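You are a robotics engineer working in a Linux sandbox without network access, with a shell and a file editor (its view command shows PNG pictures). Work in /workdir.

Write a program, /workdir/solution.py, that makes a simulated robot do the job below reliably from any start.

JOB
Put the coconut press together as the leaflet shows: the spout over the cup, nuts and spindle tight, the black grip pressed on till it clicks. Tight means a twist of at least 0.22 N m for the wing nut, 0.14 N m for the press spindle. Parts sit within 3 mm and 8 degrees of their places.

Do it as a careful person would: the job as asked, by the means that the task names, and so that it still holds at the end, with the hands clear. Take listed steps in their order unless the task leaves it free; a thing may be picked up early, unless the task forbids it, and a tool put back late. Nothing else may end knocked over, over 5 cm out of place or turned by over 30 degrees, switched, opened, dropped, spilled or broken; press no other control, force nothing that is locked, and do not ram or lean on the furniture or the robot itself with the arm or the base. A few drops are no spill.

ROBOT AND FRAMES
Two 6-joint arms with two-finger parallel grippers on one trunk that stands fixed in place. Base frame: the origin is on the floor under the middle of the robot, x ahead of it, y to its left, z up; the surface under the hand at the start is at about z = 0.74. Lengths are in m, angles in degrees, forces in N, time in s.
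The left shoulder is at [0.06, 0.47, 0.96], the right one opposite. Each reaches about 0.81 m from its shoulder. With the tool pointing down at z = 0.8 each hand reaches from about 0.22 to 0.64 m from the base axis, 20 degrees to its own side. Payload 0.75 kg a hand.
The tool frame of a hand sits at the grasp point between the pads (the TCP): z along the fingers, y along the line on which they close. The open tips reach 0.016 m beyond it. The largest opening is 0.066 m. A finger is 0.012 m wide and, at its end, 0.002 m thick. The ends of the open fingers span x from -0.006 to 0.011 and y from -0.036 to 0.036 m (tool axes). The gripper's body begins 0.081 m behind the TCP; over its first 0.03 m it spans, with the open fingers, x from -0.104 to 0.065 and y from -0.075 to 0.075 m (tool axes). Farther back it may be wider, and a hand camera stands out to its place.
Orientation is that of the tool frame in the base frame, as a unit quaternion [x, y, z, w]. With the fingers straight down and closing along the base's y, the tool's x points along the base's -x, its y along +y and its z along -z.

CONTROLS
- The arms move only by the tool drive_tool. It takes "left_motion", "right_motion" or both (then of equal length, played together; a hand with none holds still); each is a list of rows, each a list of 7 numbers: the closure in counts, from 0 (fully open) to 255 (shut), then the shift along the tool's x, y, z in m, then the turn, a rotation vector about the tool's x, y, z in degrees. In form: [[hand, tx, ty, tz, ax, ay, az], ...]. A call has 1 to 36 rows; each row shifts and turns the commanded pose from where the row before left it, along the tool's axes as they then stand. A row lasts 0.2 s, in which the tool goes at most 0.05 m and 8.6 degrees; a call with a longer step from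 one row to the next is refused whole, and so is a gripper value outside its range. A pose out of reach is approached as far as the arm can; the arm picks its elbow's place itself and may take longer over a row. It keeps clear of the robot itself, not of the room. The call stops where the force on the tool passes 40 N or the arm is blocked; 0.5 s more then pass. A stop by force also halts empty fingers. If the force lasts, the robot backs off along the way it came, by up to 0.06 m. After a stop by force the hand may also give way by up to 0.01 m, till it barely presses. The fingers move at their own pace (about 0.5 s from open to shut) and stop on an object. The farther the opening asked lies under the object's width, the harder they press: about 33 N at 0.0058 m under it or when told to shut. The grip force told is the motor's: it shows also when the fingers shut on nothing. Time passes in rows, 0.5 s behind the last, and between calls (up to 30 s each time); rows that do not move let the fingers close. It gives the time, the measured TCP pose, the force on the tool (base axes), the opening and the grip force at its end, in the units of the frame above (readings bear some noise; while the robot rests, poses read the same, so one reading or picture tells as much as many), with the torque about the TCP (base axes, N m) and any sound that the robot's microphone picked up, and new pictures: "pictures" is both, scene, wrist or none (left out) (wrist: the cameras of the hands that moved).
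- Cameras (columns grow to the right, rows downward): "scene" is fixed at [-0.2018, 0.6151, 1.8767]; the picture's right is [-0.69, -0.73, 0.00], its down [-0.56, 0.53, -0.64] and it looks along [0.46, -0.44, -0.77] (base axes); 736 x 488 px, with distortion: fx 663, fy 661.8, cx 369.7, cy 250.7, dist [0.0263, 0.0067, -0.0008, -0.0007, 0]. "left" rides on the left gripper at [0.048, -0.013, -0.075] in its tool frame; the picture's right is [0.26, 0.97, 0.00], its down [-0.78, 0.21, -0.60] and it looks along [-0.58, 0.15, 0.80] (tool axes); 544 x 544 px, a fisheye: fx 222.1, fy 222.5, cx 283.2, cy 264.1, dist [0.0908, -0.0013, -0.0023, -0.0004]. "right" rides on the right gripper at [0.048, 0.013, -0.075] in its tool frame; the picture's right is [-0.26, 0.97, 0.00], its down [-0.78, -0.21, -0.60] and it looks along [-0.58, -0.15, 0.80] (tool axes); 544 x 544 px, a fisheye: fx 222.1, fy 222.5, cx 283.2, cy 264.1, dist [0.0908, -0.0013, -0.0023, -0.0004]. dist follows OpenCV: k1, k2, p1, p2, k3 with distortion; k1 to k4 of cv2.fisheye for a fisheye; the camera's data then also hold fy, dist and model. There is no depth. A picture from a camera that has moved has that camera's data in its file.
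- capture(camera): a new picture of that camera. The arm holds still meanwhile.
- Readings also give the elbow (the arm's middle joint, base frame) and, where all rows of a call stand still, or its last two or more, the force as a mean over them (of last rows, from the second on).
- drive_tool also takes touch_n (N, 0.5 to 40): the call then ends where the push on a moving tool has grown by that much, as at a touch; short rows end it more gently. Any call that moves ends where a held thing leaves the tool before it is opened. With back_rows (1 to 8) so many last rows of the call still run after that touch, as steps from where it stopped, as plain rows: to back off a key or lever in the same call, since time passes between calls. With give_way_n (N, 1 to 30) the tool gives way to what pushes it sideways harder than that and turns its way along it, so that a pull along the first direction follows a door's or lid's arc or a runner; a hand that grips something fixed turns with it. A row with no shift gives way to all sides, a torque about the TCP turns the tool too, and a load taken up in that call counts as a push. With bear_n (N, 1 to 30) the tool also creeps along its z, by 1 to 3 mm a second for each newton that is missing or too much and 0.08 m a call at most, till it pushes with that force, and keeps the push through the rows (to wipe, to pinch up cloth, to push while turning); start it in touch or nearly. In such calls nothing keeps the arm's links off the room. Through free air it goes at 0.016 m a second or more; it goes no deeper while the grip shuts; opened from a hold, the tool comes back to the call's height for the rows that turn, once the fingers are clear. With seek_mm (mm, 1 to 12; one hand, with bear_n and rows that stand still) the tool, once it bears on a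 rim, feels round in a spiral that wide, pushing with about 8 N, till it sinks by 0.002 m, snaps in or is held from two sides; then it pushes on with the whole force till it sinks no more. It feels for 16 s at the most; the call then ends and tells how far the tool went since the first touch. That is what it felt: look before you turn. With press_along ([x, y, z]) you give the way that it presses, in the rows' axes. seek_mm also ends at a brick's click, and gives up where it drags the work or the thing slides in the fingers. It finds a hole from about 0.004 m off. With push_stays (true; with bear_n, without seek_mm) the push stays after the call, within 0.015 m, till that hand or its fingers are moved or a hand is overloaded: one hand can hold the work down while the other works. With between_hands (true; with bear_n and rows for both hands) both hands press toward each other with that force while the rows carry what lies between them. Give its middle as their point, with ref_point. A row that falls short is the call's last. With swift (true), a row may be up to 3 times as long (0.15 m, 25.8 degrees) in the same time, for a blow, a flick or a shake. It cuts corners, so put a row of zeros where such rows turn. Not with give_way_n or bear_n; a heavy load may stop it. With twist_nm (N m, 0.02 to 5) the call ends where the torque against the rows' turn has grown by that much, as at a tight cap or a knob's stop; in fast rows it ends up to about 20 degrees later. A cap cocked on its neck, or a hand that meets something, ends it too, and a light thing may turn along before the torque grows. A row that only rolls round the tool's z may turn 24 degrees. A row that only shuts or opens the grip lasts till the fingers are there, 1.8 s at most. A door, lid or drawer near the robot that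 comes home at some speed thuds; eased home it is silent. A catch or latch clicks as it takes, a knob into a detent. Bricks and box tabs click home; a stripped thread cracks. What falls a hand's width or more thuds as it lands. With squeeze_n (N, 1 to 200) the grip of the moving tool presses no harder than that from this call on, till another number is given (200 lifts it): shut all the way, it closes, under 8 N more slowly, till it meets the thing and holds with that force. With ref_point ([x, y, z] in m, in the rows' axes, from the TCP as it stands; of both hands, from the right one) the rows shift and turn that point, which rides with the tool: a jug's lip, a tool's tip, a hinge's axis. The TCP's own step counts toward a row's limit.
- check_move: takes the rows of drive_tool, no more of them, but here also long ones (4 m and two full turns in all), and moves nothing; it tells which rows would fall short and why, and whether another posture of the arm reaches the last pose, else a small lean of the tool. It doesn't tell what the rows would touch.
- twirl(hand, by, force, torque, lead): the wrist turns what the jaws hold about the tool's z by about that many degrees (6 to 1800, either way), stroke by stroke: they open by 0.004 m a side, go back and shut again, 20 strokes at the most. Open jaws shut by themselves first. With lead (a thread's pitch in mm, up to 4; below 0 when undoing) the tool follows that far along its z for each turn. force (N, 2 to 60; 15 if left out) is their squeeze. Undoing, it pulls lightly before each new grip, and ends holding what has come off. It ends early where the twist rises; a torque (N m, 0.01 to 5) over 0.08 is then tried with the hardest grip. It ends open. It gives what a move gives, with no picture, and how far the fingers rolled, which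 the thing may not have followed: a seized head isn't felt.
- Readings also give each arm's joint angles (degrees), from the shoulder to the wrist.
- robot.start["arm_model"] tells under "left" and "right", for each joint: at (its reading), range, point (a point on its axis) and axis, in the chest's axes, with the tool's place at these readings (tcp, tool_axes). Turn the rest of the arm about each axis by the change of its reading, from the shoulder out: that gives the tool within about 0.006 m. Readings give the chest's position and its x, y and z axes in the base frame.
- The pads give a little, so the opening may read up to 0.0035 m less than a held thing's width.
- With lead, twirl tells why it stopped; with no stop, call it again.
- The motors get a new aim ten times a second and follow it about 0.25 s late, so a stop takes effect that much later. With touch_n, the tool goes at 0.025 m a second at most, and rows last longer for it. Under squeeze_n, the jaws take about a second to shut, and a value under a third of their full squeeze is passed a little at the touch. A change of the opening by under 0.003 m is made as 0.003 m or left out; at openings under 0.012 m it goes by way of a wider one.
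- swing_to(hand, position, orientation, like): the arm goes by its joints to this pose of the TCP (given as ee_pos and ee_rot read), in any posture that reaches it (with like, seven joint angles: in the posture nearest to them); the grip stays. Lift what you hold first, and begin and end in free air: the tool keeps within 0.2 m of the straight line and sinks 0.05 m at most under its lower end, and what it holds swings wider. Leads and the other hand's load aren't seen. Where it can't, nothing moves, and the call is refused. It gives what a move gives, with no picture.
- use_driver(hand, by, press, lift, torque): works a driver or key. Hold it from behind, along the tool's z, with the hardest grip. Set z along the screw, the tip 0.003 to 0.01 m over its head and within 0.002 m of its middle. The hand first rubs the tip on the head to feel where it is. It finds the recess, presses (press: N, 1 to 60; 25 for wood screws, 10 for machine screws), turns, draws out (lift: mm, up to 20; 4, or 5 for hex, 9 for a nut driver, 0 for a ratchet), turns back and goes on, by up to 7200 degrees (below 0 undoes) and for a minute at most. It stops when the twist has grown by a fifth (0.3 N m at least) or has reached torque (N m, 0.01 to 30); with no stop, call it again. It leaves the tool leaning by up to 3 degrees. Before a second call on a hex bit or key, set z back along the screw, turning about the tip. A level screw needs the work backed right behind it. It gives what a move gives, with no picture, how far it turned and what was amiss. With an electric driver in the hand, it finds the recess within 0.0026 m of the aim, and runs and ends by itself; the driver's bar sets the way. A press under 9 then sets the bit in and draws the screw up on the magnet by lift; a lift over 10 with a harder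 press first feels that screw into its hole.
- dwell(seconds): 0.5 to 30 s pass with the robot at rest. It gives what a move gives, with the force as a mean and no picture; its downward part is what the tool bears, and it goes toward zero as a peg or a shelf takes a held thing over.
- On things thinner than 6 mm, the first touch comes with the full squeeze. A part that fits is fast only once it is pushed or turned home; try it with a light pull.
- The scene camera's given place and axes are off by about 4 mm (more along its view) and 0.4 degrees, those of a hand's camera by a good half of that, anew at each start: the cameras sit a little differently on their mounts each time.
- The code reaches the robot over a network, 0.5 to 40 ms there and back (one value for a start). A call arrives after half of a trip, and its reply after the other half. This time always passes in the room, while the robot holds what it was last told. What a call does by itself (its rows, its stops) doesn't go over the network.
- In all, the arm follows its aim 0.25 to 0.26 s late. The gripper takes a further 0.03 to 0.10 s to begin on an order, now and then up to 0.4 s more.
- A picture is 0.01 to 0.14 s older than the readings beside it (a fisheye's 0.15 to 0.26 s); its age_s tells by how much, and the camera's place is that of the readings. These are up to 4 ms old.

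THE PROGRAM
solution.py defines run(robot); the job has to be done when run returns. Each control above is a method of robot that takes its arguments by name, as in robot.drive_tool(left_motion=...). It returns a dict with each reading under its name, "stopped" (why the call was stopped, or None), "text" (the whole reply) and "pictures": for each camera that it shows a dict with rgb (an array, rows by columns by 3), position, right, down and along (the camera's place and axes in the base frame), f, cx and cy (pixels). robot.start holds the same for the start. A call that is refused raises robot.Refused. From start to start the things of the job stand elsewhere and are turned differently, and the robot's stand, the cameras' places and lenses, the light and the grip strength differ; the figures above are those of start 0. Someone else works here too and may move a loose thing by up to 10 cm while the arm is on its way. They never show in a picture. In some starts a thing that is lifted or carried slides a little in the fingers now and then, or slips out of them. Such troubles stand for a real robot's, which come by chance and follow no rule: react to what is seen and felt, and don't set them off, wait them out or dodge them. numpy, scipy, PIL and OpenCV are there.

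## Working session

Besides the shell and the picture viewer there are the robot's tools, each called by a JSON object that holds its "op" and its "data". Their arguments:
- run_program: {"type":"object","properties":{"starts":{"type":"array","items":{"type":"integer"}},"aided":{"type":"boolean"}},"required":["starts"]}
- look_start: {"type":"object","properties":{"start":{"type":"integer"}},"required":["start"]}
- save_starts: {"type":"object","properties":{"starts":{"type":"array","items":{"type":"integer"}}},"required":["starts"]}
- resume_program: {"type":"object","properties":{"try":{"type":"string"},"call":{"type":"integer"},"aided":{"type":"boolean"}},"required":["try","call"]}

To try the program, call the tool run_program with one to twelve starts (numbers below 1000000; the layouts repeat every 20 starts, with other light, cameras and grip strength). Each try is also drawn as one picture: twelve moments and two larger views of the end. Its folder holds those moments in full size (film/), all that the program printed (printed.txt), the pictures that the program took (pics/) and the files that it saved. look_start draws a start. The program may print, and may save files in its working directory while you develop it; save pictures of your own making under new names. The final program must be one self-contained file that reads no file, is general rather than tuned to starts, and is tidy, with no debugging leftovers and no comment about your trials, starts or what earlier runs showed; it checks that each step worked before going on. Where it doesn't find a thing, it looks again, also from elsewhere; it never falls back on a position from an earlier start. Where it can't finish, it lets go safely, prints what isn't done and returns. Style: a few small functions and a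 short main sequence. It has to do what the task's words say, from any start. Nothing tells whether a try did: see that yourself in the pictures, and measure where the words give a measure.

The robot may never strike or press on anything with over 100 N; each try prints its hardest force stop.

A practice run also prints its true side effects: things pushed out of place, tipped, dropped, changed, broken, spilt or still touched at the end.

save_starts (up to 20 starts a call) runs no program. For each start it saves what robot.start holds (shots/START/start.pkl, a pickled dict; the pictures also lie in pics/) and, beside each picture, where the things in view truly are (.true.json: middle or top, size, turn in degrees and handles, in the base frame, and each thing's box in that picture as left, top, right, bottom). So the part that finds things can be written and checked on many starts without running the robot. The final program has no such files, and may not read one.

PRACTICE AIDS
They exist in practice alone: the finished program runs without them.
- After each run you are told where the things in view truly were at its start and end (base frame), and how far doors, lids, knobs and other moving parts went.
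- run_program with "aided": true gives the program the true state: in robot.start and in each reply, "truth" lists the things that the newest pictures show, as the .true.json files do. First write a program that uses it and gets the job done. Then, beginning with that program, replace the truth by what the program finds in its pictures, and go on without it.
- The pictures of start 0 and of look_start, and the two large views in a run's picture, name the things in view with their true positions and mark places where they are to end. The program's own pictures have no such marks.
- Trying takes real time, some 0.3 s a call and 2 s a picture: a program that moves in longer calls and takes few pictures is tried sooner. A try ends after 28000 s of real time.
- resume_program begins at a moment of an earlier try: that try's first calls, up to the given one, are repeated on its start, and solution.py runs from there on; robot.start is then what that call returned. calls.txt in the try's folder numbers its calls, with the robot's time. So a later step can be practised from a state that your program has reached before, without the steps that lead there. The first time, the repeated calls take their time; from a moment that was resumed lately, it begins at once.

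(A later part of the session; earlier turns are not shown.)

```bash
cd /workdir && cat p/a_geometry.py p/b_vision.py p/c_shapes.py
```

```text
"""Assembles the coconut press with two arms, guided by the hand cameras.

Every thing is a small edge model that is fitted to the pictures. One Kalman filter holds the things' poses
together with the errors of the arms' readings, so that each picture also calibrates the arm that took it.
"""
import cv2
import numpy as np
from scipy.linalg import block_diag
from scipy.ndimage import maximum_filter
from scipy.signal import fftconvolve
from scipy.spatial import ConvexHull
from scipy.spatial.transform import Rotation

X, Y, Z = np.eye(3)
MM, DEG = 0.001, np.pi / 180
TABLE = 0.74
inv, norm = np.linalg.inv, np.linalg.norm


class Trouble(Exception):
    """A step has not worked."""


# ---------------------------------------------------------------- poses

def turn(vector):
    return cv2.Rodrigues(np.asarray(vector, float))[0]


def pose(place=(0, 0, 0), axes=None):
    T = np.eye(4)
    T[:3, 3] = place
    if axes is not None:
        T[:3, :3] = axes
    return T


def flat(x=0.0, y=0.0, z=0.0, yaw=0.0):
    return pose((x, y, z), turn(Z * yaw))


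def raised(T, height):
    return pose(Z * height) @ T


def apply(T, points):
    return np.asarray(points, float) @ T[:3, :3].T + T[:3, 3]


def nudge(T, d):
    """T shifted and turned by the six numbers d, in its own axes."""
    return T @ pose(d[:3], turn(d[3:]))


def between(A, B):
    """The six numbers by which A has to be nudged to give B."""
    D = inv(A) @ B
    return np.r_[D[:3, 3], Rotation.from_matrix(D[:3, :3]).as_rotvec()]


def yaw_of(T):
    return np.arctan2(T[1, 0] - T[0, 1], T[0, 0] + T[1, 1])


def tilt_of(T):
    return np.arccos(min(1.0, abs(T[2, 2])))


def wrapped(angle, period=2 * np.pi):
    return (angle + period / 2) % period - period / 2


def unit(v):
    return v / (norm(v, axis=-1, keepdims=True) + 1e-12)


def spread(mm, deg):
    return np.r_[np.ones(3) * mm * MM, np.ones(3) * deg * DEG]


def pointing(place, yaw=0.0, lean=0.0):
    """A tool pose: fingers down, the camera facing along yaw, the tips leaning that way by lean."""
    return pose(place, turn(Z * yaw) @ turn(Y * (np.pi - lean)))


# ---------------------------------------------------------------- the arms' links

UPPER, FORE, HAND, BEND = 0.30594, 0.3, 0.1997, np.arctan2(0.06, 0.3)
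LOWEST, HIGHEST = np.radians([[-170, -100, 24, -170, 8, -170], [170, 66, 174, 170, 122, 170]])


def tool_at(shoulder, q):
    base = turn(Z * q[0])
    forearm = base @ turn(Y * (q[1] + q[2]))
    axes = forearm @ turn(Z * q[3]) @ turn(Y * q[4]) @ turn(Z * q[5])
    return pose(shoulder + base @ turn(Y * (q[1] + BEND))[:, 2] * UPPER + forearm[:, 2] * FORE + axes[:, 2] * HAND, axes)


def point_slope(q, point):
    """How a point that rides with the tool moves with each joint."""
    return np.array([apply(tool_at(0, q + d) - tool_at(0, q), point) for d in 1e-6 * np.eye(6)]).T / 1e-6


def joints_for(shoulder, T):
    """The joint angles for a tool pose; the elbow comes out straight where the pose is too far."""
    wrist = T[:3, 3] - T[:3, 2] * HAND - shoulder
    bend = np.arccos(min(1.0, (wrist @ wrist - UPPER ** 2 - FORE ** 2) / (2 * UPPER * FORE)))
    waist = np.arctan2(wrist[1], wrist[0])
    upper = np.arctan2(norm(wrist[:2]), wrist[2]) - np.arctan2(FORE * np.sin(bend), UPPER + FORE * np.cos(bend))
    M = (turn(Z * waist) @ turn(Y * (upper + bend))).T @ T[:3, :3]
    return np.array([waist, upper - BEND, bend + BEND, np.arctan2(M[1, 2], M[0, 2]),
                     np.arccos(np.clip(M[2, 2], -1, 1)), np.arctan2(M[2, 1], -M[2, 0])])


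from a_geometry import *
# ---------------------------------------------------------------- pictures and edge models

class View:
    """One fisheye picture: its lens and its colour layers."""

    def __init__(self, pic):
        self.pic = pic
        rgb = pic["rgb"].astype(np.float32)
        lum = rgb.mean(2)
        grey = (np.ptp(rgb, axis=2) < 0.3 * lum) & (lum > 70) & (rgb.max(2) < 245)
        white = np.median(rgb[grey] / lum[grey, None], 0) if grey.sum() > 500 else np.ones(3)
        self.rgb = rgb = (rgb / white).astype(np.float32)
        layers = np.dstack([rgb.mean(2), rgb[..., 0] - rgb[..., 1], rgb[..., 2] - rgb[..., 1]])
        self.layers = cv2.GaussianBlur(layers, (0, 0), 0.6)

    def pixels(self, Q):
        """Where points given in the camera's axes show."""
        pic, k = self.pic, self.pic["dist"]
        r = np.hypot(Q[..., 0], Q[..., 1]) + 1e-12
        a = np.arctan2(r, Q[..., 2])
        s = a * np.polyval([k[3], k[2], k[1], k[0], 1], a * a) / r
        return np.stack([pic["f"] * Q[..., 0] * s + pic["cx"], pic["fy"] * Q[..., 1] * s + pic["cy"]], -1)

    def inside(self, uv, margin=4):
        h, w = self.rgb.shape[:2]
        u, v = uv[..., 0], uv[..., 1]
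        return ((np.hypot(u - self.pic["cx"], v - self.pic["cy"]) < 272 - margin)
                & (u > margin) & (v > margin) & (u < w - margin) & (v < min(h, 440) - margin))

    def at(self, image, uv):
        shape = uv.shape[:-1]
        flat_uv = uv.reshape(-1, 2).astype(np.float32)
        count = len(flat_uv)
        grid = np.resize(flat_uv, (count // 1000 + 1, 1000, 2))
        out = cv2.remap(image, grid, None, cv2.INTER_CUBIC, borderMode=cv2.BORDER_REPLICATE)
        return out.reshape((-1,) + image.shape[2:])[:count].reshape(shape + image.shape[2:])


# An edge's kind says what is greater on its inner side than on its outer side.
LIGHT, DARK, RED, UNRED, BLUE, UNBLUE, ANY = range(7)


class Shape:
    """A rigid thing as edges to look for and solids that hide what lies behind them."""

    def __init__(self, step=0.003):
        self.step, self.fixed, self.walls, self.tubes, self.bands, self.hulls, self.creases = step, [], [], [], [], [], []

    def line(self, a, b, kind, weight=1.0, facing=None):
        """A straight edge; seen from above, its inner side is on the left of the way from a to b."""
        a, b = np.array(a, float), np.array(b, float)
        n = max(2, int(norm(b - a) / self.step))
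        P = a + np.outer((np.arange(n) + 0.5) / n, b - a)
        self._add(P, np.tile(unit(b - a), (n, 1)), kind, weight, facing)
        return self

    def circle(self, r, z, kind, weight=1.0, at=(0, 0), facing=None):
        n = max(16, int(2 * np.pi * r / self.step))
        a = (np.arange(n) + 0.5) * 2 * np.pi / n
        out = np.c_[np.cos(a), np.sin(a), 0 * a]
        self._add(out * r + [at[0], at[1], z], np.cross(Z, out), kind, weight, facing)
        return self

    def _add(self, P, T, kind, weight, facing):
        self.fixed.append((P, T, kind, weight, facing))

    def wall(self, r0, z0, r1, z1, kind, weight=1.0, at=(0, 0)):
        """The two outlines of an upright round wall."""
        self.walls.append((np.array([at[0], at[1], 0.0]), r0, z0, r1, z1, kind, weight))
        return self

    def lathe(self, profile, at=(0, 0)):
        self.bands += [(at[0], at[1], *a, *b) for a, b in zip(profile, profile[1:])]
        return self

    def box(self, low, high):
        return self.hull([(x, y, z) for x in (low[0], high[0]) for y in (low[1], high[1]) for z in (low[2], high[2])])

    def hull(self, corners, kind=None, pairs=()):
        """A convex solid; the edges between the given pairs of corners count where they are its outline."""
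        corners = np.array(corners, float)
        self.hulls.append(ConvexHull(corners).equations)
        for i, j in pairs:
            n = max(2, int(norm(corners[j] - corners[i]) / self.step))
            P = corners[i] + np.outer((np.arange(n) + 0.5) / n, corners[j] - corners[i])
            self.creases.append((P, corners, kind))
        return self

    def edges(self, eye):
        """Points, tangents, kinds and weights of the edges, for a camera at eye."""
        out = []
        for P, T, kind, weight, facing in self.fixed:
            keep = np.ones(len(P), bool)
            if facing is not None:
                keep = np.sum(unit(eye - P) * np.cross(T, Z), 1) * facing > (0.05 if facing > 0 else -0.05)
            out.append((P[keep], T[keep], kind, weight))
        for P, corners, kind in self.creases:
            way = unit(P[-1] - P[0])
            side = (corners - P[0]) @ unit(np.cross(way, eye - P[0]))
            if side.max() < 1e-4 or side.min() > -1e-4:
                out.append((P, np.tile(way * -np.sign(side.sum()), (len(P), 1)), kind, 1))
        for P, T, r, kind, weight in self.tubes:
            out.append((P + r * unit(np.cross(T, eye - P)), T, kind, weight))
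        for c, r0, z0, r1, z1, kind, weight in self.walls:
            e, slope = eye - c, (r1 - r0) / (z1 - z0)
            cos = (r0 + slope * (e[2] - z0)) / (np.hypot(e[0], e[1]) + 1e-9)
            if abs(cos) > 0.8:
                continue
            n = max(2, int((z1 - z0) / self.step))
            for side in (1, -1):
                a = np.arctan2(e[1], e[0]) + side * np.arccos(cos)
                way = np.array([np.cos(a), np.sin(a), 0])
                low, high = c + way * r0 + Z * z0, c + way * r1 + Z * z1
                P = low + np.outer((np.arange(n) + 0.5) / n, high - low)
                out.append((P, np.tile(side * unit(high - low), (n, 1)), kind, weight))
        return (np.vstack([o[0] for o in out]), np.vstack([o[1] for o in out]),
                np.concatenate([np.full(len(o[0]), o[2]) for o in out]),
                np.concatenate([np.full(len(o[0]), float(o[3])) for o in out]))

    def skin(self, step=0.01):
        """Points spread over the round solids and along the fixed edges."""
        points = [P[::int(step / self.step)] for P, *_ in self.fixed]
        for x, y, r0, z0, r1, z1 in self.bands:
            for r, z in np.linspace((r0, z0), (r1, z1), int(np.hypot(r1 - r0, z1 - z0) / step) + 2):
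                a = np.linspace(0, 2 * np.pi, int(2 * np.pi * r / step) + 4)[1:]
                points.append(np.c_[x + r * np.cos(a), y + r * np.sin(a), z + 0 * a])
        return np.vstack(points)

    def hides(self, eye, P, slack=0.002):
        """Which of the points P are hidden from eye by this thing."""
        D = P - eye
        last = 1 - slack / norm(D, axis=1)
        hidden = np.zeros(len(P), bool)
        with np.errstate(divide="ignore", invalid="ignore"):
            for faces in self.hulls:
                rate = D @ faces[:, :3].T
                t = -(faces[:, :3] @ eye + faces[:, 3] + 5e-5) / rate
                enter, leave = np.where(rate < 0, t, -np.inf).max(1), np.where(rate >= 0, t, np.inf).min(1)
                hidden |= (enter < leave) & (enter < last) & (leave > 0)
            for x, y, r0, z0, r1, z1 in self.bands:
                e = eye - [x, y, 0]
                if z0 == z1:
                    t = (z0 - e[2]) / D[:, 2]
                    r = np.hypot(e[0] + t * D[:, 0], e[1] + t * D[:, 1])
                    hidden |= (t > 0) & (t < last) & (r >= min(r0, r1)) & (r < max(r0, r1) - 1e-5)
                    continue
                slope = (r1 - r0) / (z1 - z0)
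                r = r0 - 2e-5 + slope * (e[2] - z0)
                a = D[:, 0] ** 2 + D[:, 1] ** 2 - (slope * D[:, 2]) ** 2
                b = D[:, :2] @ e[:2] - r * slope * D[:, 2]
                root = np.sqrt(b * b - a * (e[:2] @ e[:2] - r * r))
                for t in ((-b - root) / a, (-b + root) / a):
                    z = e[2] + t * D[:, 2]
                    hidden |= (t > 0) & (t < last) & (z > min(z0, z1)) & (z < max(z0, z1))
        return hidden


def visible_edges(view, shape, T, others=()):
    """The edges of a thing at T (camera's axes) that show beside the other things, and what share of it they are."""
    eye = inv(T)[:3, 3]
    P, tangent, kind, weight = shape.edges(eye)
    Q, facing = apply(T, P), ~shape.hides(eye, P)
    keep = facing & view.inside(view.pixels(Q))
    for other, place in others:
        back = inv(place)
        keep &= ~other.hides(back[:3, 3], apply(back, Q))
    return P[keep], tangent[keep], kind[keep], weight[keep], keep.sum() / max(1, facing.sum())


def edge_lines(view, T, P, tangent):
    """Pixels, outward normals and lengths in pixels for each metre of edge points."""
    uv = view.pixels(apply(T, P))
    way = (view.pixels(apply(T, P + 1e-5 * tangent)) - uv) / 1e-5
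    length = norm(way, axis=-1)
    return uv, np.stack([-way[..., 1], way[..., 0]], -1) / length[..., None], length


def contrast(view, uv, normal, kind):
    """How strongly the picture shows an edge of this kind at uv, relative to the light there."""
    a, b = view.at(view.layers, uv - 0.6 * normal), view.at(view.layers, uv + 0.6 * normal)
    d = a - b
    choices = [d[..., 0], -d[..., 0], d[..., 1], -d[..., 1], d[..., 2], -d[..., 2],
               np.sqrt(d[..., 0] ** 2 + 0.3 * d[..., 1] ** 2 + 0.3 * d[..., 2] ** 2)]
    return np.choose(np.broadcast_to(kind, d.shape[:-1]), choices), (a[..., 0] + b[..., 0]) / 2


def edge_candidates(view, uv, normal, kind, reach):
    """For each edge point the offsets along its normal at which the picture has such an edge, and their worth."""
    offsets = np.arange(-reach - 1, reach + 1.01, 0.5)
    along = np.c_[normal[:, 1], -normal[:, 0]]
    grid = uv[:, None, None] + offsets[:, None, None] * normal[:, None, None] + np.array([-1, 0, 1])[:, None] * along[:, None, None]
    c, lum = contrast(view, grid, normal[:, None, None], kind[:, None, None])
    c, lum = c.mean(2), lum.mean(2)
    left, mid, right = c[:, :-2], c[:, 1:-1], c[:, 2:]
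    peak = (mid > left) & (mid >= right) & (mid > 1.5)
    strength = np.where(peak, mid / (lum[:, 1:-1] + 40), 0)
    place = offsets[1:-1] + 0.25 * (left - right) / np.minimum(left - 2 * mid + right, -1e-6)
    best = np.argsort(-strength, 1)[:, :max(2, int(reach / 2.5))]
    strength = np.take_along_axis(strength, best, 1)
    return np.where(strength > 0, np.take_along_axis(place, best, 1), 1e3), strength ** 2 / (strength ** 2 + 0.05 ** 2)


class Fit:
    """The pose of a thing in the camera's axes, fitted to its edges near a guess."""

    def __init__(self, view, shape, guess, cov, others=(), riders=(), start=None):
        root = np.linalg.cholesky(cov)
        self.T, self.cov, self.score, self.shown = guess if start is None else start, cov, 0.0, 0.0
        for stage in range(0 if start is None else 1, 3):
            blockers = list(others) + [(s, self.T @ place) for s, place in riders]
            P, tangent, kind, weight, shown = visible_edges(view, shape, self.T, blockers)
            if len(P) < 8:
                return
            uv, normal, length = edge_lines(view, self.T, P, tangent)
            weight = weight * np.minimum(1, length * shape.step / 3)
            J = np.stack([np.sum((view.pixels(apply(nudge(self.T, d), P)) - uv) * normal, 1) / 1e-5
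                          for d in 1e-5 * np.eye(6)], 1)
            A = J @ root
            now = np.linalg.solve(root, between(guess, self.T))
            wide = np.clip(2.5 * np.percentile(norm(A, axis=1), 80), 3, 45)
            span = wide if stage == 0 else min(wide, 7 - 2 * stage)
            offset, worth = edge_candidates(view, uv, normal, kind, np.ceil(span))
            starts = self._starts(A, offset, worth, weight) if stage == 0 else np.zeros((1, 6))
            widths = [w for w in (8, 5, 3, 2, 1.5, 1, 0.8, 0.7, 0.7) if w <= max(1, span / 3)]
            step, match, hold = self._settle(A, offset, worth, weight, now, starts, widths)
            self.T = nudge(self.T, root @ step)
        self.score, self.shown = np.sum(weight * match) / weight.sum(), shown
        self.cov = root @ inv(np.eye(6) + A.T @ (hold[:, None] * A)) @ root.T

    def merit(self):
        """The score, lowered where only a part of the thing shows."""
        return self.score - 0.5 * (1 - self.shown) ** 2

    @staticmethod
    def _starts(A, offset, worth, weight):
        """The most promising of many poses spread as widely as the guess is unsure."""
        tries = np.random.default_rng(0).normal(size=(3000, 6))
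        tries[0] = 0
        some = slice(None, None, len(A) // 150 + 1)
        width = np.clip(0.3 * np.median(norm(A, axis=1)), 0.8, 4)
        miss = (offset[some] - (tries @ A[some].T)[..., None]).astype(np.float32)
        score = (worth[some] * np.exp(-0.5 * (miss / width) ** 2)).max(2) @ weight[some]
        return tries[np.argsort(-score)[:24]]

    @staticmethod
    def _settle(A, offset, worth, weight, now, steps, widths):
        trust = weight * min(1.0, 60 / weight.sum()) / 0.5 ** 2
        for width in widths:
            miss = offset - (steps @ A.T)[..., None]
            pull = worth / (1 + (miss / (1.5 * width)) ** 2) ** 2
            pick = pull.argmax(2)[..., None]
            match = np.take_along_axis(pull, pick, 2)[..., 0]
            aim = np.take_along_axis(np.broadcast_to(offset, miss.shape), pick, 2)[..., 0]
            hold = match * trust / max(1, width) ** 2
            H = np.einsum("kn,ni,nj->kij", hold, A, A, optimize=True) + np.eye(6)
            steps = np.linalg.solve(H, ((hold * aim) @ A - now)[..., None])[..., 0]
        best = np.argmax(match @ trust * 0.25 - 0.5 * np.sum((now + steps) ** 2, 1))
        return steps[best], match[best], hold[best]


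def likely_places(view, camera, shape, foot, region, yaws, cell):
    """Scores and poses, the best first, at which the picture shows the upper edges of a shape standing at foot."""
    P, tangent, kind, weight = shape.edges(Z)
    shown = ~shape.hides(Z, P) & (abs(tangent[:, 2]) < 0.5)
    P, kind, weight = P[shown], kind[shown], weight[shown] / weight[shown].sum()
    spots, inward, levels = P @ [1, 1j, 0] / cell, tangent[shown] @ [1j, -1, 0], np.round(P[:, 2] / (3 * cell))
    rim = int(abs(spots).max()) + 2
    xs, ys = (np.arange(low - rim * cell, high + rim * cell, cell) for low, high in region)
    grid = np.stack(np.meshgrid(xs, ys, [foot], indexing="ij"), -1)[:, :, 0]
    score = np.zeros((len(yaws), len(xs) - 2 * rim, len(ys) - 2 * rim))
    for level, sort in set(zip(levels, kind)):
        here = (levels == level) & (kind == sort)
        uv = view.pixels(apply(inv(camera), grid + Z * P[here, 2].mean()))
        image = cv2.GaussianBlur(view.at(view.layers, uv), (0, 0), 0.7)
        dx, dy = np.gradient(image, axis=(0, 1))
        slope = (dx + 1j * dy) / (image[..., :1] + 40) * view.inside(uv)[..., None]
        if sort == ANY:
            power, field = 2, (slope ** 2).sum(2) / ((abs(slope) ** 2).sum(2) + 0.03 ** 2)
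        else:
            power, field = 1, (-1) ** sort * slope[..., sort // 2] / np.hypot(abs(slope[..., sort // 2]), 0.03)
        for layer, spin in zip(score, np.exp(1j * np.array(yaws))):
            at, kernel = np.round(spots[here] * spin), np.zeros((2 * rim + 1,) * 2, complex)
            index = rim - at.real.astype(int), rim - at.imag.astype(int)
            np.add.at(kernel, index, weight[here] * np.conj(inward[here] * spin) ** power)
            layer += fftconvolve(field, kernel, "valid").real
    peaks = np.argwhere(score == maximum_filter(score, (5, 7, 7), mode=("wrap", "nearest", "nearest")))
    peaks = peaks[np.argsort(-score[tuple(peaks.T)])]
    return [(score[k, i, j], flat(xs[i + rim], ys[j + rim], foot, yaws[k])) for k, i, j in peaks[:20]]


from b_vision import *
# ---------------------------------------------------------------- the things' shapes

def finger_outline(gap):
    shape = Shape(1.2 * MM)
    corners = MM * np.array([(8.8, 0.12, 16.4), (-1.1, 0.12, 16.4), (8.8, 1.76, 16.4), (-1.1, 1.76, 16.4),
                             (13.5, 3.2, -8.8), (13.9, 12.45, -8.8), (-24.2, 6.44, -48), (-24.2, 12, -48)])
    window = MM * np.array([(2.5, 2.0, -3), (-13.3, 6.4, -48), (10.6, 5.8, -42)])
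    for side in (1, -1):
        shape.hull((corners + Y * gap / 2) * [1, side, 1], ANY, [(0, 1), (0, 2), (0, 4), (2, 5), (1, 6)])
        apex, *feet = (window + Y * gap / 2) * [1, side, 1]
        for foot in feet:
            shape.line(apex, foot, ANY, 0.6)
    return shape


def finger_bulk(gap):
    shape = Shape()
    blade = [(9.7, -0.7, 17), (-2, -0.7, 17), (9.7, 2.6, 17), (-2, 2.6, 17),
             (20, 5, -34), (20, 25, -34), (-26, 5.6, -50), (-26, 14, -50)]
    knuckle = [(x, y, z) for y in (5.5, 25) for x, z in ((19, -33), (25, -44), (26, -56), (-24, -50), (-24, -75), (24, -75))]
    for side in (1, -1):
        for part in (blade, knuckle):
            shape.hull((np.array(part) * MM + Y * gap / 2) * [1, side, 1])
    return shape


def frame_shape():
    shape = Shape(0.003)
    corners = np.array([[-1, -1], [1, -1], [1, 1], [-1, 1], [-1, -1]]) * [0.1, 0.09]
    for a, b in zip(corners, corners[1:]):
        shape.line([*a, 0.0092], [*b, 0.0092], RED, facing=-1).line([*a, 0.0063], [*b, 0.0063], RED, facing=1)
    shape.circle(0.0277, 0.0722, LIGHT, at=(0, 0.03)).lathe([(0, 0.0722), (0.0277, 0.0722), (0.0285, 0)], (0, 0.03))
    shape.step = 0.0015
    for at in ((-0.075, 0.03), (0.075, 0.03)):
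        shape.circle(0.01125, 0.0155, UNRED, at=at).circle(0.0071, 0.1348, LIGHT, at=at).circle(0.00306, 0.204, LIGHT, at=at)
        shape.wall(0.0069, 0.016, 0.0069, 0.134, ANY, 0.5, at).wall(0.0039, 0.135, 0.0039, 0.202, ANY, 0.5, at)
        shape.lathe(MM * np.array([(0, 204), (3.06, 204), (3.9, 202), (3.9, 134.8), (7.1, 134.8), (6.9, 0)]), at)
    shape.circle(0.0268, 0.0168, DARK, at=(0, -0.053), facing=-1).circle(0.028, 0.0168, LIGHT, at=(0, -0.053), facing=1)
    shape.step = 0.003
    return shape


def tray_shape(kind):
    shape, points, tangents = Shape(0.005), [], []
    arc = (np.arange(7) + 0.5) / 7 * np.pi / 2
    for quarter in range(4):
        u, v = (0.114, 0.149) if quarter % 2 == 0 else (0.149, 0.114)
        t, axes = np.arange(0.0025 - v, v, 0.005), turn(Z * quarter * np.pi / 2)
        points += [np.c_[u + 0.018 + 0 * t, t, 0.014 + 0 * t] @ axes.T,
                   np.c_[u + 0.018 * np.cos(arc), v + 0.018 * np.sin(arc), 0.014 + 0 * arc] @ axes.T]
        tangents += [np.tile(Y, (len(t), 1)) @ axes.T, np.c_[-np.sin(arc), np.cos(arc), 0 * arc] @ axes.T]
    shape.tubes.append((np.vstack(points), np.vstack(tangents), 0.003, kind, 1))
    return shape


def vessel(outer, inner, height, floor, step):
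    shape = Shape(step).circle(outer, height, LIGHT).circle(inner, height, DARK).circle(inner, floor, ANY, 0.5)
    shape.wall(outer, 0, outer, height, ANY, 0.7).circle(outer, 0.0005, ANY, 0.7)
    return shape.lathe([(outer, 0), (outer, height), (inner, height), (inner, floor), (0, floor)])


def strainer_shape():
    shape = Shape(0.002).circle(0.0266, 0.024, LIGHT).circle(0.0243, 0.024, DARK)
    shape.circle(0.0194, 0.0156, DARK).circle(0.0194, 0.003, LIGHT, 0.5)
    return shape.lathe(MM * np.array([(21, 0), (21, 15), (26.6, 24), (24.3, 24), (19.4, 15.6), (19.4, 3), (0, 3)]))


def pan_shape():
    shape = Shape(0.003).circle(0.052, 0.028, LIGHT).circle(0.0497, 0.028, DARK)
    shape.circle(0.0383, 0.0127, ANY, 0.5).circle(0.0515, 0.0103, ANY, 0.5)
    spout = np.linspace((0, -0.053, 0.0146), (0, -0.075, 0.0118), 12)
    shape.tubes += [(spout, np.tile(-Y * side, (12, 1)), 0.0035, ANY, 1.5) for side in (1, -1)]
    shape.line((-0.0025, -0.0766, 0.0138), (0.0025, -0.0766, 0.0138), ANY)
    return shape.lathe(MM * np.array([(0, 10.3), (51.5, 10.3), (52, 28), (49.7, 28), (49.5, 12.3), (0, 12.3)]))


def plunger_shape():
    shape = Shape(0.002).circle(0.032, 0.006, LIGHT).circle(0.0085, 0.038, ANY).circle(0.0085, 0.006, ANY)
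    shape.wall(0.0085, 0.006, 0.0085, 0.038, ANY)
    return shape.lathe(MM * np.array([(32, 0), (32, 6), (8.5, 6), (8.5, 38), (0, 38)]))


def spacer_shape():
    shape = Shape(0.0015).circle(0.0093, 0.04, ANY).circle(0.0046, 0.0394, DARK).circle(0.0093, 0, DARK)
    shape.wall(0.0093, 0, 0.0093, 0.04, DARK)
    return shape.lathe(MM * np.array([(9.3, 0), (9.3, 40), (6, 40), (4.6, 39.4)]))


def bar_shape():
    shape = Shape(0.003)
    corners = np.array([[-1, -1], [1, -1], [1, 1], [-1, 1], [-1, -1]]) * [0.094, 0.015]
    for a, b in zip(corners, corners[1:]):
        shape.line([*a, 0.014], [*b, 0.014], ANY)
    shape.step = 0.0015
    for x, radius in ((-0.075, 0.00465), (0, 0.0065), (0.075, 0.00465)):
        shape.circle(radius, 0.014, DARK, at=(x, 0))
    shape.step = 0.003
    return shape.box((-0.094, -0.015, 0), (0.094, 0.015, 0.014))


def washer_shape():
    shape = Shape(0.0015).circle(0.0125, 0.004, UNBLUE, facing=-1).circle(0.0125, 0, UNBLUE, facing=1)
    shape.circle(0.0044, 0.004, BLUE, facing=-1)
    return shape.lathe([(0.0125, 0), (0.0125, 0.004), (0.0044, 0.004)])


def nut_shape():
    shape = Shape(0.001).circle(0.0083, 0.0117, LIGHT).circle(0.0044, 0.0117, DARK)
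    for side in (1, -1):
        crest = [(6.2, -1.7, 11.7), (10.5, -1.7, 21.7), (19.4, -1.7, 22), (19.4, 1.7, 22), (10.5, 1.7, 21.7), (6.2, 1.7, 11.7)]
        keel = [(8, 1.7, 2), (8, -1.7, 2), (19.4, 1.7, 14), (19.4, -1.7, 14)]
        corners = MM * np.array(crest + keel) * [side, side, 1]
        for a, b in zip(corners[:5], corners[1:6]):
            shape.line(a, b, ANY)
        shape.hull(corners)
    return shape.lathe([(0.009, 0), (0.0083, 0.0117), (0.0044, 0.0117)])


def spindle_shape():
    shape = Shape(0.0015).circle(0.0146, 0.047, UNBLUE, facing=-1).circle(0.0146, 0.028, UNBLUE, facing=1)
    shape.circle(0.0034, 0.06, ANY).circle(0.0048, 0.0493, ANY).circle(0.0132, 0.0493, ANY, 0.5, facing=1)
    shape.wall(0.0146, 0.028, 0.0146, 0.047, UNBLUE).wall(0.0048, 0.0493, 0.0048, 0.058, ANY)
    return shape.lathe(MM * np.array([(14.6, 28), (14.6, 47), (13.2, 49.3), (4.8, 49.3), (4.8, 58.5), (3.4, 60), (0, 60)]))


def star_shape():
    def outline(a, z):
        radius = 0.0246 - 0.0019 * np.cos(6 * a)
        return np.c_[radius * np.cos(a), radius * np.sin(a), z + 0 * a]

    shape, a = Shape(0.002), (np.arange(78) + 0.5) / 78 * 2 * np.pi
    for z, facing in ((0.0265, -1), (0.0158, 1)):
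        shape.fixed.append((outline(a, z), unit(outline(a + 1e-4, z) - outline(a, z)), DARK, 1, facing))
    return shape.lathe(MM * np.array([(10, 0), (10, 16), (20, 16), (20, 26.5), (0, 26.5)]))
```

```bash
cd /workdir && cat p/d_world.py p/e_plan.py
```

```text
from c_shapes import *
# ---------------------------------------------------------------- what is known

class Belief:
    """One Kalman filter over all corrections: the errors of the arms' readings and of the things' poses."""

    def __init__(self):
        self.x, self.P = np.zeros(0), np.zeros((0, 0))

    def add(self, sigma):
        self.x, self.P = np.r_[self.x, 0 * sigma], block_diag(self.P, np.diag(sigma ** 2))
        return np.arange(len(self.x) - len(sigma), len(self.x))

    def fade(self, slots, keep, sigma):
        """Forgets all but the share keep of what is known about these numbers."""
        self.x[slots] *= keep
        self.P[slots] *= keep
        self.P[:, slots] *= keep
        self.P[slots, slots] += (1 - keep ** 2) * sigma ** 2

    def predict(self, function, slots):
        """The pose that the function gives, how it changes with each correction, and its covariance."""
        T, slope = function(), np.zeros((6, len(self.x)))
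        for i in slots:
            self.x[i] += 1e-6
            slope[:, i] = between(T, function()) / 1e-6
            self.x[i] -= 1e-6
        return T, slope, slope @ self.P @ slope.T + np.diag(spread(0.15, 0.05) ** 2)

    def learn(self, slope, before, change, after):
        """Takes in that a predicted pose has turned out changed, its covariance shrinking from before to after."""
        gain = self.P @ slope.T @ inv(before)
        self.x += gain @ change
        self.P -= gain @ (before - after) @ gain.T
        self.P = (self.P + self.P.T) / 2


class Thing:
    """Something that stands on the table, or rides on another thing or on a hand."""

    def __init__(self, belief, name, shape):
        self.belief, self.name, self.shape = belief, name, shape
        self.own, self.parent, self.rest = belief.add(np.zeros(6)), None, None

    def put(self, parent, rest, sigma):
        self.parent, self.rest = parent, rest
        self.belief.fade(self.own, 0.0, sigma)

    def loosen(self, sigma):
        """Allows for the thing having been pushed since it was last seen."""
        self.belief.P[self.own, self.own] += sigma ** 2

    def local(self):
        return nudge(self.rest, self.belief.x[self.own])

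    def pose(self):
        return self.parent.pose() @ self.local() if self.parent else self.local()

    def slots(self):
        return set(self.own) | (self.parent.slots() if self.parent else set())


def standing(mm, deg):
    """How unsure the pose of a thing is that stands level at a known height."""
    return np.array([mm * MM, mm * MM, 0.3 * MM, 0.05 * DEG, 0.05 * DEG, deg * DEG])


# ---------------------------------------------------------------- an arm

OPEN = 0.0659
PLAY = np.radians([0.12, 0.6, 0.25, 0.1, 0.1, 0.1])
LOCAL_ERROR = spread(0.7, 0.25)
STIFFNESS = np.array([1.25, 3.0, 2.0, 1.2, 2.0, 0.15]) / DEG
ROW = spread(1000, 1)


class Arm:
    """Moves the true tool to poses, making up for the errors of the readings and for the joints' friction."""

    def __init__(self, robot, side, belief):
        self.robot, self.side, self.belief = robot, side, belief
        self.shoulder = np.add(robot.start["chest position"], robot.start["arm_model"][side]["point"][1])
        self.joint_slots = belief.add(np.radians([2, 2, 2, 2, 2, 2, 1, 1, 1]))
        self.stand_slots, self.local_slots = belief.add(spread(2, 0.3)), belief.add(LOCAL_ERROR)
        self.closure, self.q = 0, None
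        self.take_in(robot.start)
        self.aim, self.lag = self.q.copy(), np.zeros(6)
        self.camera = Thing(belief, side + " camera", None)
        pic = robot.start["pictures"][side]
        axes = Rotation.from_matrix(np.array([pic["right"], pic["down"], pic["along"]]).T).as_matrix()
        self.camera.put(self, inv(self.read) @ pose(pic["position"], axes), spread(2.5, 0.25))

    def take_in(self, reply):
        self.reply, self.gap = reply, reply[self.side + "_finger_gap"]
        self.read = pose(reply[self.side + "_ee_pos"], Rotation.from_quat(reply[self.side + "_ee_rot"]).as_matrix())
        self.q = joints_for(self.shoulder, self.read)

    def force(self):
        return np.array(self.reply[self.side + "_ft_force"])

    def slots(self):
        return {*self.joint_slots, *self.stand_slots, *self.local_slots}

    def joint_errors(self, q):
        """Each joint's offset, and the sag of the three that bear weight."""
        e = self.belief.x[self.joint_slots]
        hand = np.sin(q[1] + q[2] + q[4])
        fore = np.sin(q[1] + q[2]) + 0.5 * hand
        return e[:6] + [0, e[6] * (np.sin(q[1] + BEND) + 0.6 * fore), e[7] * fore, 0, e[8] * hand, 0]

    def stand(self):
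        return nudge(pose(self.shoulder), self.belief.x[self.stand_slots])

    def pose(self):
        return nudge(self.stand() @ tool_at(0, self.q + self.joint_errors(self.q)), self.belief.x[self.local_slots])

    def reading_for(self, T):
        true = joints_for(0, inv(self.stand()) @ T @ inv(nudge(np.eye(4), self.belief.x[self.local_slots])))
        return true - self.joint_errors(true - self.joint_errors(true))

    def reaches(self, T, bent=0.0):
        q = self.reading_for(T)
        return bool(np.all(q > LOWEST) and np.all(q < HIGHEST) and q[2] > bent)

    def call(self, tool, **arguments):
        self.take_in(getattr(self.robot, tool)(**arguments))
        stopped = self.reply["stopped"] or ("out of reach" in self.reply["text"] and "it fell short")
        if stopped or tool != "drive_tool":
            self.aim, self.lag = self.q.copy(), np.zeros(6)
        return stopped

    def drive(self, steps, pictures="none", **options):
        rows = [[self.closure, *map(float, step)] for step in steps]
        return self.call("drive_tool", **{self.side + "_motion": rows}, pictures=pictures, **options)

    def follow(self, path, **options):
        """Plays a path of joint angles; where a joint turns back, its command first crosses the friction's play."""
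        steps, last, before = [], self.q, self.q
        for q in path:
            lag = np.clip(self.lag + (q - last) / (0.02 * DEG), -1, 1)
            aim = self.aim + q - last + (lag - self.lag) * PLAY
            steps.append(between(tool_at(0, self.aim), tool_at(0, aim)) / ROW)
            self.aim, self.lag, last = aim, lag, q
        for first in range(0, len(steps), 34):
            stopped = self.drive(steps[first:first + 34] + [np.zeros(6)], **options)
            if stopped:
                return stopped
        followed = (abs(last - before) > 0.05 * DEG) & ((self.q - before) * self.lag > 0.12 * DEG)
        self.lag = np.where(followed, self.lag, np.clip(self.lag + (last - self.q) / PLAY, -1, 1))

    def line(self, start, end, pace):
        """Joint angles along a straight line, eased at both ends, in rows of at most pace."""
        A, B = tool_at(self.shoulder, start), tool_at(self.shoulder, end)
        turning = max(abs(end - start)[5], norm(between(A, B)[3:])) + 0.3 * abs(end - start)[3]
        count = int(1.6 * max(norm(B[:3, 3] - A[:3, 3]) / pace, turning / (min(6.5, 400 * pace) * DEG))) + 2
        path = []
        for share in (1 - np.cos(np.pi * np.arange(1, count + 1) / count)) / 2:
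            q = start + share * (end - start)
            straight = pose(A[:3, 3] + share * (B[:3, 3] - A[:3, 3]), tool_at(0, q)[:3, :3])
            path.append(q + wrapped(joints_for(self.shoulder, straight) - q))
        return path

    def lines_through(self, poses, pace):
        way = between(self.pose(), poses[-1])
        self.belief.fade(self.local_slots, np.exp(-norm(way[:3]) / 0.4 - norm(way[3:]) / 3), LOCAL_ERROR)
        if not all(self.reaches(T) for T in poses):
            raise Trouble(f"the {self.side} hand cannot reach {poses[-1][:3, 3].round(3)}")
        stops = [self.q] + [self.reading_for(T) for T in poses]
        return [q for start, end in zip(stops, stops[1:]) for q in self.line(start, end, pace)]

    def glide(self, goal, pace=0.035, **options):
        """One straight move; tells why it was stopped, if it was."""
        return self.follow(self.lines_through([goal], pace), **options)

    def spring(self, q, force):
        """By how much the joints' commands have to lie beyond q for the tool to push with a force."""
        return point_slope(q, np.zeros(3)).T @ force / STIFFNESS

    def preload(self, offset):
        """Sets the joints' commands this far beyond their readings, to begin or to end a push."""
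        aims = [tool_at(0, q) for q in np.linspace(self.aim, self.q + offset, 6)]
        self.aim, self.lag = self.q + offset, np.zeros(6)
        self.drive([between(A, B) / ROW for A, B in zip(aims, aims[1:])])

    def move(self, goal, pace=0.035):
        stopped = self.glide(goal, pace)
        if stopped:
            raise Trouble(f"the {self.side} hand was stopped: {stopped}")

    def inch(self, goal, point, rise, slack=0.0):
        """One small step that takes a point of the tool toward its upright line in the goal pose, and up by about rise."""
        miss, step = apply(goal, point) - apply(self.pose(), point), self.reading_for(goal) - self.q
        step[3:] *= abs(step[3:]) > [0.7 * DEG, 0.7 * DEG, 0.25 * DEG]
        slope = point_slope(self.q, point)
        way = np.r_[0.65 * miss[:2], rise] - slope[:, 3:] @ step[3:]
        step[:3] = np.linalg.solve(slope[:, :3], way)
        waist, elbow = np.linalg.solve(slope[:2, [0, 2]], way[:2])
        if abs(way[2] - slope[2, [0, 2]] @ [waist, elbow]) < slack:
            step[:3] = waist, 0, elbow
        step *= abs(step) > 0.03 * DEG
        self.follow([self.q + share * step for share in (0.5, 0.85, 1)])

    def settle(self, goal, across=0.001, along=0.002, point=(0, 0, 0), swivel=1.0):
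        """Corrects what friction has left, till a point of the tool is that near its goal."""
        for _ in range(10):
            miss, turning = apply(goal, point) - apply(self.pose(), point), between(self.pose(), goal)[3:] / DEG
            if norm(miss[:2]) < across and abs(miss[2]) < along and norm(turning[:2]) < 1.2 and abs(turning[2]) < swivel:
                return
            if miss[2] < 0 and self.force()[2] > 10:
                return
            self.inch(goal, point, 0.8 * miss[2], 0.7 * along)

    def roll(self, angle, rate=24, **options):
        """Turns the last joint alone, by at most rate degrees a row."""
        count = int(abs(angle) / DEG / rate) + 1
        self.aim[5] += angle
        return self.drive([[0, 0, 0, 0, 0, angle / DEG / count]] * count + [np.zeros(6)], **options)

    def open_to(self, gap):
        self.closure = int(np.clip(255 * (1 - gap / OPEN), 0, 255))
        self.drive([np.zeros(6)])

    def shut(self, force=200):
        self.closure = 255
        self.drive([np.zeros(6)] * 3, squeeze_n=force)


# ---------------------------------------------------------------- looking

class Look:
    """A new picture of a hand's camera, and the fitting of things to it."""

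    def __init__(self, arm, things):
        arm.drive([np.zeros(6)], pictures="wrist")
        self.arm, self.camera, self.things, self.belief = arm, arm.camera, things, arm.belief
        self.view = View(arm.reply["pictures"][arm.side])

    def expect(self, thing):
        return self.belief.predict(lambda: inv(self.camera.pose()) @ thing.pose(), self.camera.slots() | thing.slots())

    def in_the_way(self, thing):
        """The fingers and the other things as the camera has them, and what rides on the thing itself."""
        eye = inv(self.camera.pose())
        known = [other for other in self.things if other is not thing and other.rest is not None]
        others = [(other.shape, eye @ other.pose()) for other in known if other.parent is not thing]
        return ([(finger_bulk(self.arm.gap), inv(self.camera.local()))] + others,
                [(other.shape, other.local()) for other in known if other.parent is thing])

    def find_fingers(self):
        guess, slope, cov = self.expect(self.arm)
        fit = Fit(self.view, finger_outline(self.arm.gap), guess, cov)
        if fit.score > 0.5:
            self.belief.learn(slope, cov, between(guess, fit.T), fit.cov)

    def sees(self, thing, least=0.45, start=None):
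        """Whether the thing shows where it is thought to be; if so, the belief learns from it."""
        guess, slope, cov = self.expect(thing)
        self.fit = Fit(self.view, thing.shape, guess, cov, *self.in_the_way(thing), start)
        if self.fit.score >= least:
            self.belief.learn(slope, cov, between(guess, self.fit.T), self.fit.cov)
        return self.fit.score >= least

    def search(self, thing, foot, region, yaws, cell, tries=5):
        """Fits of the thing at its likeliest places in a region, the best first."""
        fits, eye, hiding = [], inv(self.camera.pose()), self.in_the_way(thing)
        for _, place in likely_places(self.view, inv(eye), thing.shape, foot, region, yaws, cell)[:tries]:
            cov = self.belief.predict(lambda: inv(self.camera.pose()) @ place, self.camera.slots())[2]
            cov[[0, 1, 5]] = cov[:, [0, 1, 5]] = 0
            fits.append(Fit(self.view, thing.shape, eye @ place, cov + np.diag(standing(1500 * cell, 4) ** 2), *hiding))
            fits[-1].place = flat(*(inv(eye) @ fits[-1].T)[:2, 3], foot, yaw_of(inv(eye) @ fits[-1].T))
        return sorted(fits, key=Fit.merit, reverse=True)

    def adopt(self, thing, fit):
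        """Takes in a fit that may lie far from where the thing was thought to be."""
        guess, slope, cov = self.expect(thing)
        fit = Fit(self.view, thing.shape, guess, cov, *self.in_the_way(thing), fit.T)
        self.belief.learn(slope, cov, between(guess, fit.T), cov)
        return self.sees(thing, start=fit.T)


from d_world import *
# ---------------------------------------------------------------- the parts

POST, TIP = 0.075, 0.0164


class Part(Thing):
    """A loose part, measured in mm and degrees: how it lies ready, how it is held and where it goes."""

    def __init__(self, arm, name, shape, foot=3, period=0):
        super().__init__(arm.belief, name, shape)
        self.arm, self.foot, self.period, self.skin = arm, TABLE + foot * MM, period * DEG, shape.skin()
        self.radius = norm(self.skin[:, :2], axis=1).max()

    def held(self, width, top, depth, rim=0, shift=3, yaws=(0,), leans=(0, 10, 20, 30, -10, -20)):
        """The fingers close on that width, their tips that deep under the top; grips are the tool's poses on it."""
        self.width, self.depth = width * MM, depth * MM
        self.grips = [flat(yaw=(yaw - 90 * side) * DEG) @ pointing((0, side * rim * MM, (top - depth / 2) * MM), 0, lean * DEG)
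                      @ pose((-shift * MM, 0, self.depth / 2 - TIP))
                      for yaw in yaws for lean in leans for side in (1, -1)]
        return self

    def goes(self, base, place, entry, keyed=False, drop=0):
        """Its seat lies at a place on the base; it meets that from entry above and is let go from drop above."""
        self.base, self.place, self.entry, self.keyed, self.drop = base, np.array(place) * MM, entry * MM, keyed, drop * MM
        return self

    def likenesses(self, period):
        return [flat(yaw=yaw) for yaw in np.arange(0, 2 * np.pi - 1e-6, period or 15 * DEG)]


# ---------------------------------------------------------------- choosing poses

def hand_boxes(gap):
    g = gap / 2 / MM
    finger = [(-8, g, -8, 11, g + 8, 17), (-18, g + 2, -34, 17, g + 20, -8), (-27, g + 5, -81, 24, g + 27, -34)]
    mirrored = [(x0, -y1, z0, x1, -y0, z1) for x0, y0, z0, x1, y1, z1 in finger]
    body = [(-35, -76, -110, 20, 76, -81), (15, -25, -95, 66, 25, -68), (-120, -25, -142, -30, 25, -92)]
    return MM * np.reshape(finger + mirrored + body, (-1, 2, 3))


def clearance(T, boxes, points):
    Q = apply(inv(T), points)
    Q = Q[norm(Q - [-0.02, 0, -0.06], axis=1) < 0.16][:, None]
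    outside = np.maximum(0, np.maximum(boxes[:, 0] - Q, Q - boxes[:, 1]))
    return np.sqrt((outside ** 2).sum(2).min(initial=1.0))


def strain(arm, T):
    """How near a pose is to the arm's limits."""
    q = arm.reading_for(T)
    margin = np.minimum(q - LOWEST, HIGHEST - q) / DEG
    return np.inf if margin.min() < 4 else np.sum((np.maximum(0, [0, 0, 26, 0, 0, 20] - margin) / 10) ** 2)


def hardship(arm, poses, gap, points):
    """What speaks against a way through tool poses: the arm's limits, a leaning hand and things near it."""
    cost = max(strain(arm, T) for T in poses) + (tilt_of(poses[-1]) / (15 * DEG)) ** 2
    if cost == np.inf:
        return cost
    boxes = hand_boxes(gap)
    between_poses = [pose(A[:3, 3] + share * (B[:3, 3] - A[:3, 3]), B[:3, :3])
                     for A, B in zip(poses, poses[1:]) for share in (0.35, 0.7)]
    room = min(clearance(T, boxes, points) for T in poses + between_poses)
    return cost + (max(0, 0.018 - room) / 0.004) ** 2 + 1000 * (room < 0.002)


def drawn_in(arm, T):
    """The pose, shifted toward the shoulder as far as it takes to reach it with ease."""
    for _ in range(40):
        if arm.reaches(T, 40 * DEG):
            break
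        T = pose(-0.005 * unit((T[:3, 3] - arm.shoulder) * [1, 1, 0])) @ T
    return T


def at_height(T, z):
    return raised(T, z - T[2, 3])


def travel(arm, goal, z):
    """Goes up to the height z, across and down to the goal."""
    for T in (arm.pose(), goal):
        if T[2, 3] < z - 0.01:
            arm.move(drawn_in(arm, at_height(T, z)))
    arm.move(goal)


def overview(arm, point, height, swivel=0.0):
    """A tool pose whose camera has a point of the table in the clear part of its picture."""
    way = np.asarray(point[:2]) - arm.shoulder[:2]
    short = max(0, norm(way) - 0.44)
    camera = pointing((*point[:2], TABLE), np.arctan2(way[1], way[0]), np.arctan2(short, height))
    return drawn_in(arm, camera @ flat(yaw=swivel) @ pose((-0.048, 0, 0.075 - np.hypot(short, height))))
```

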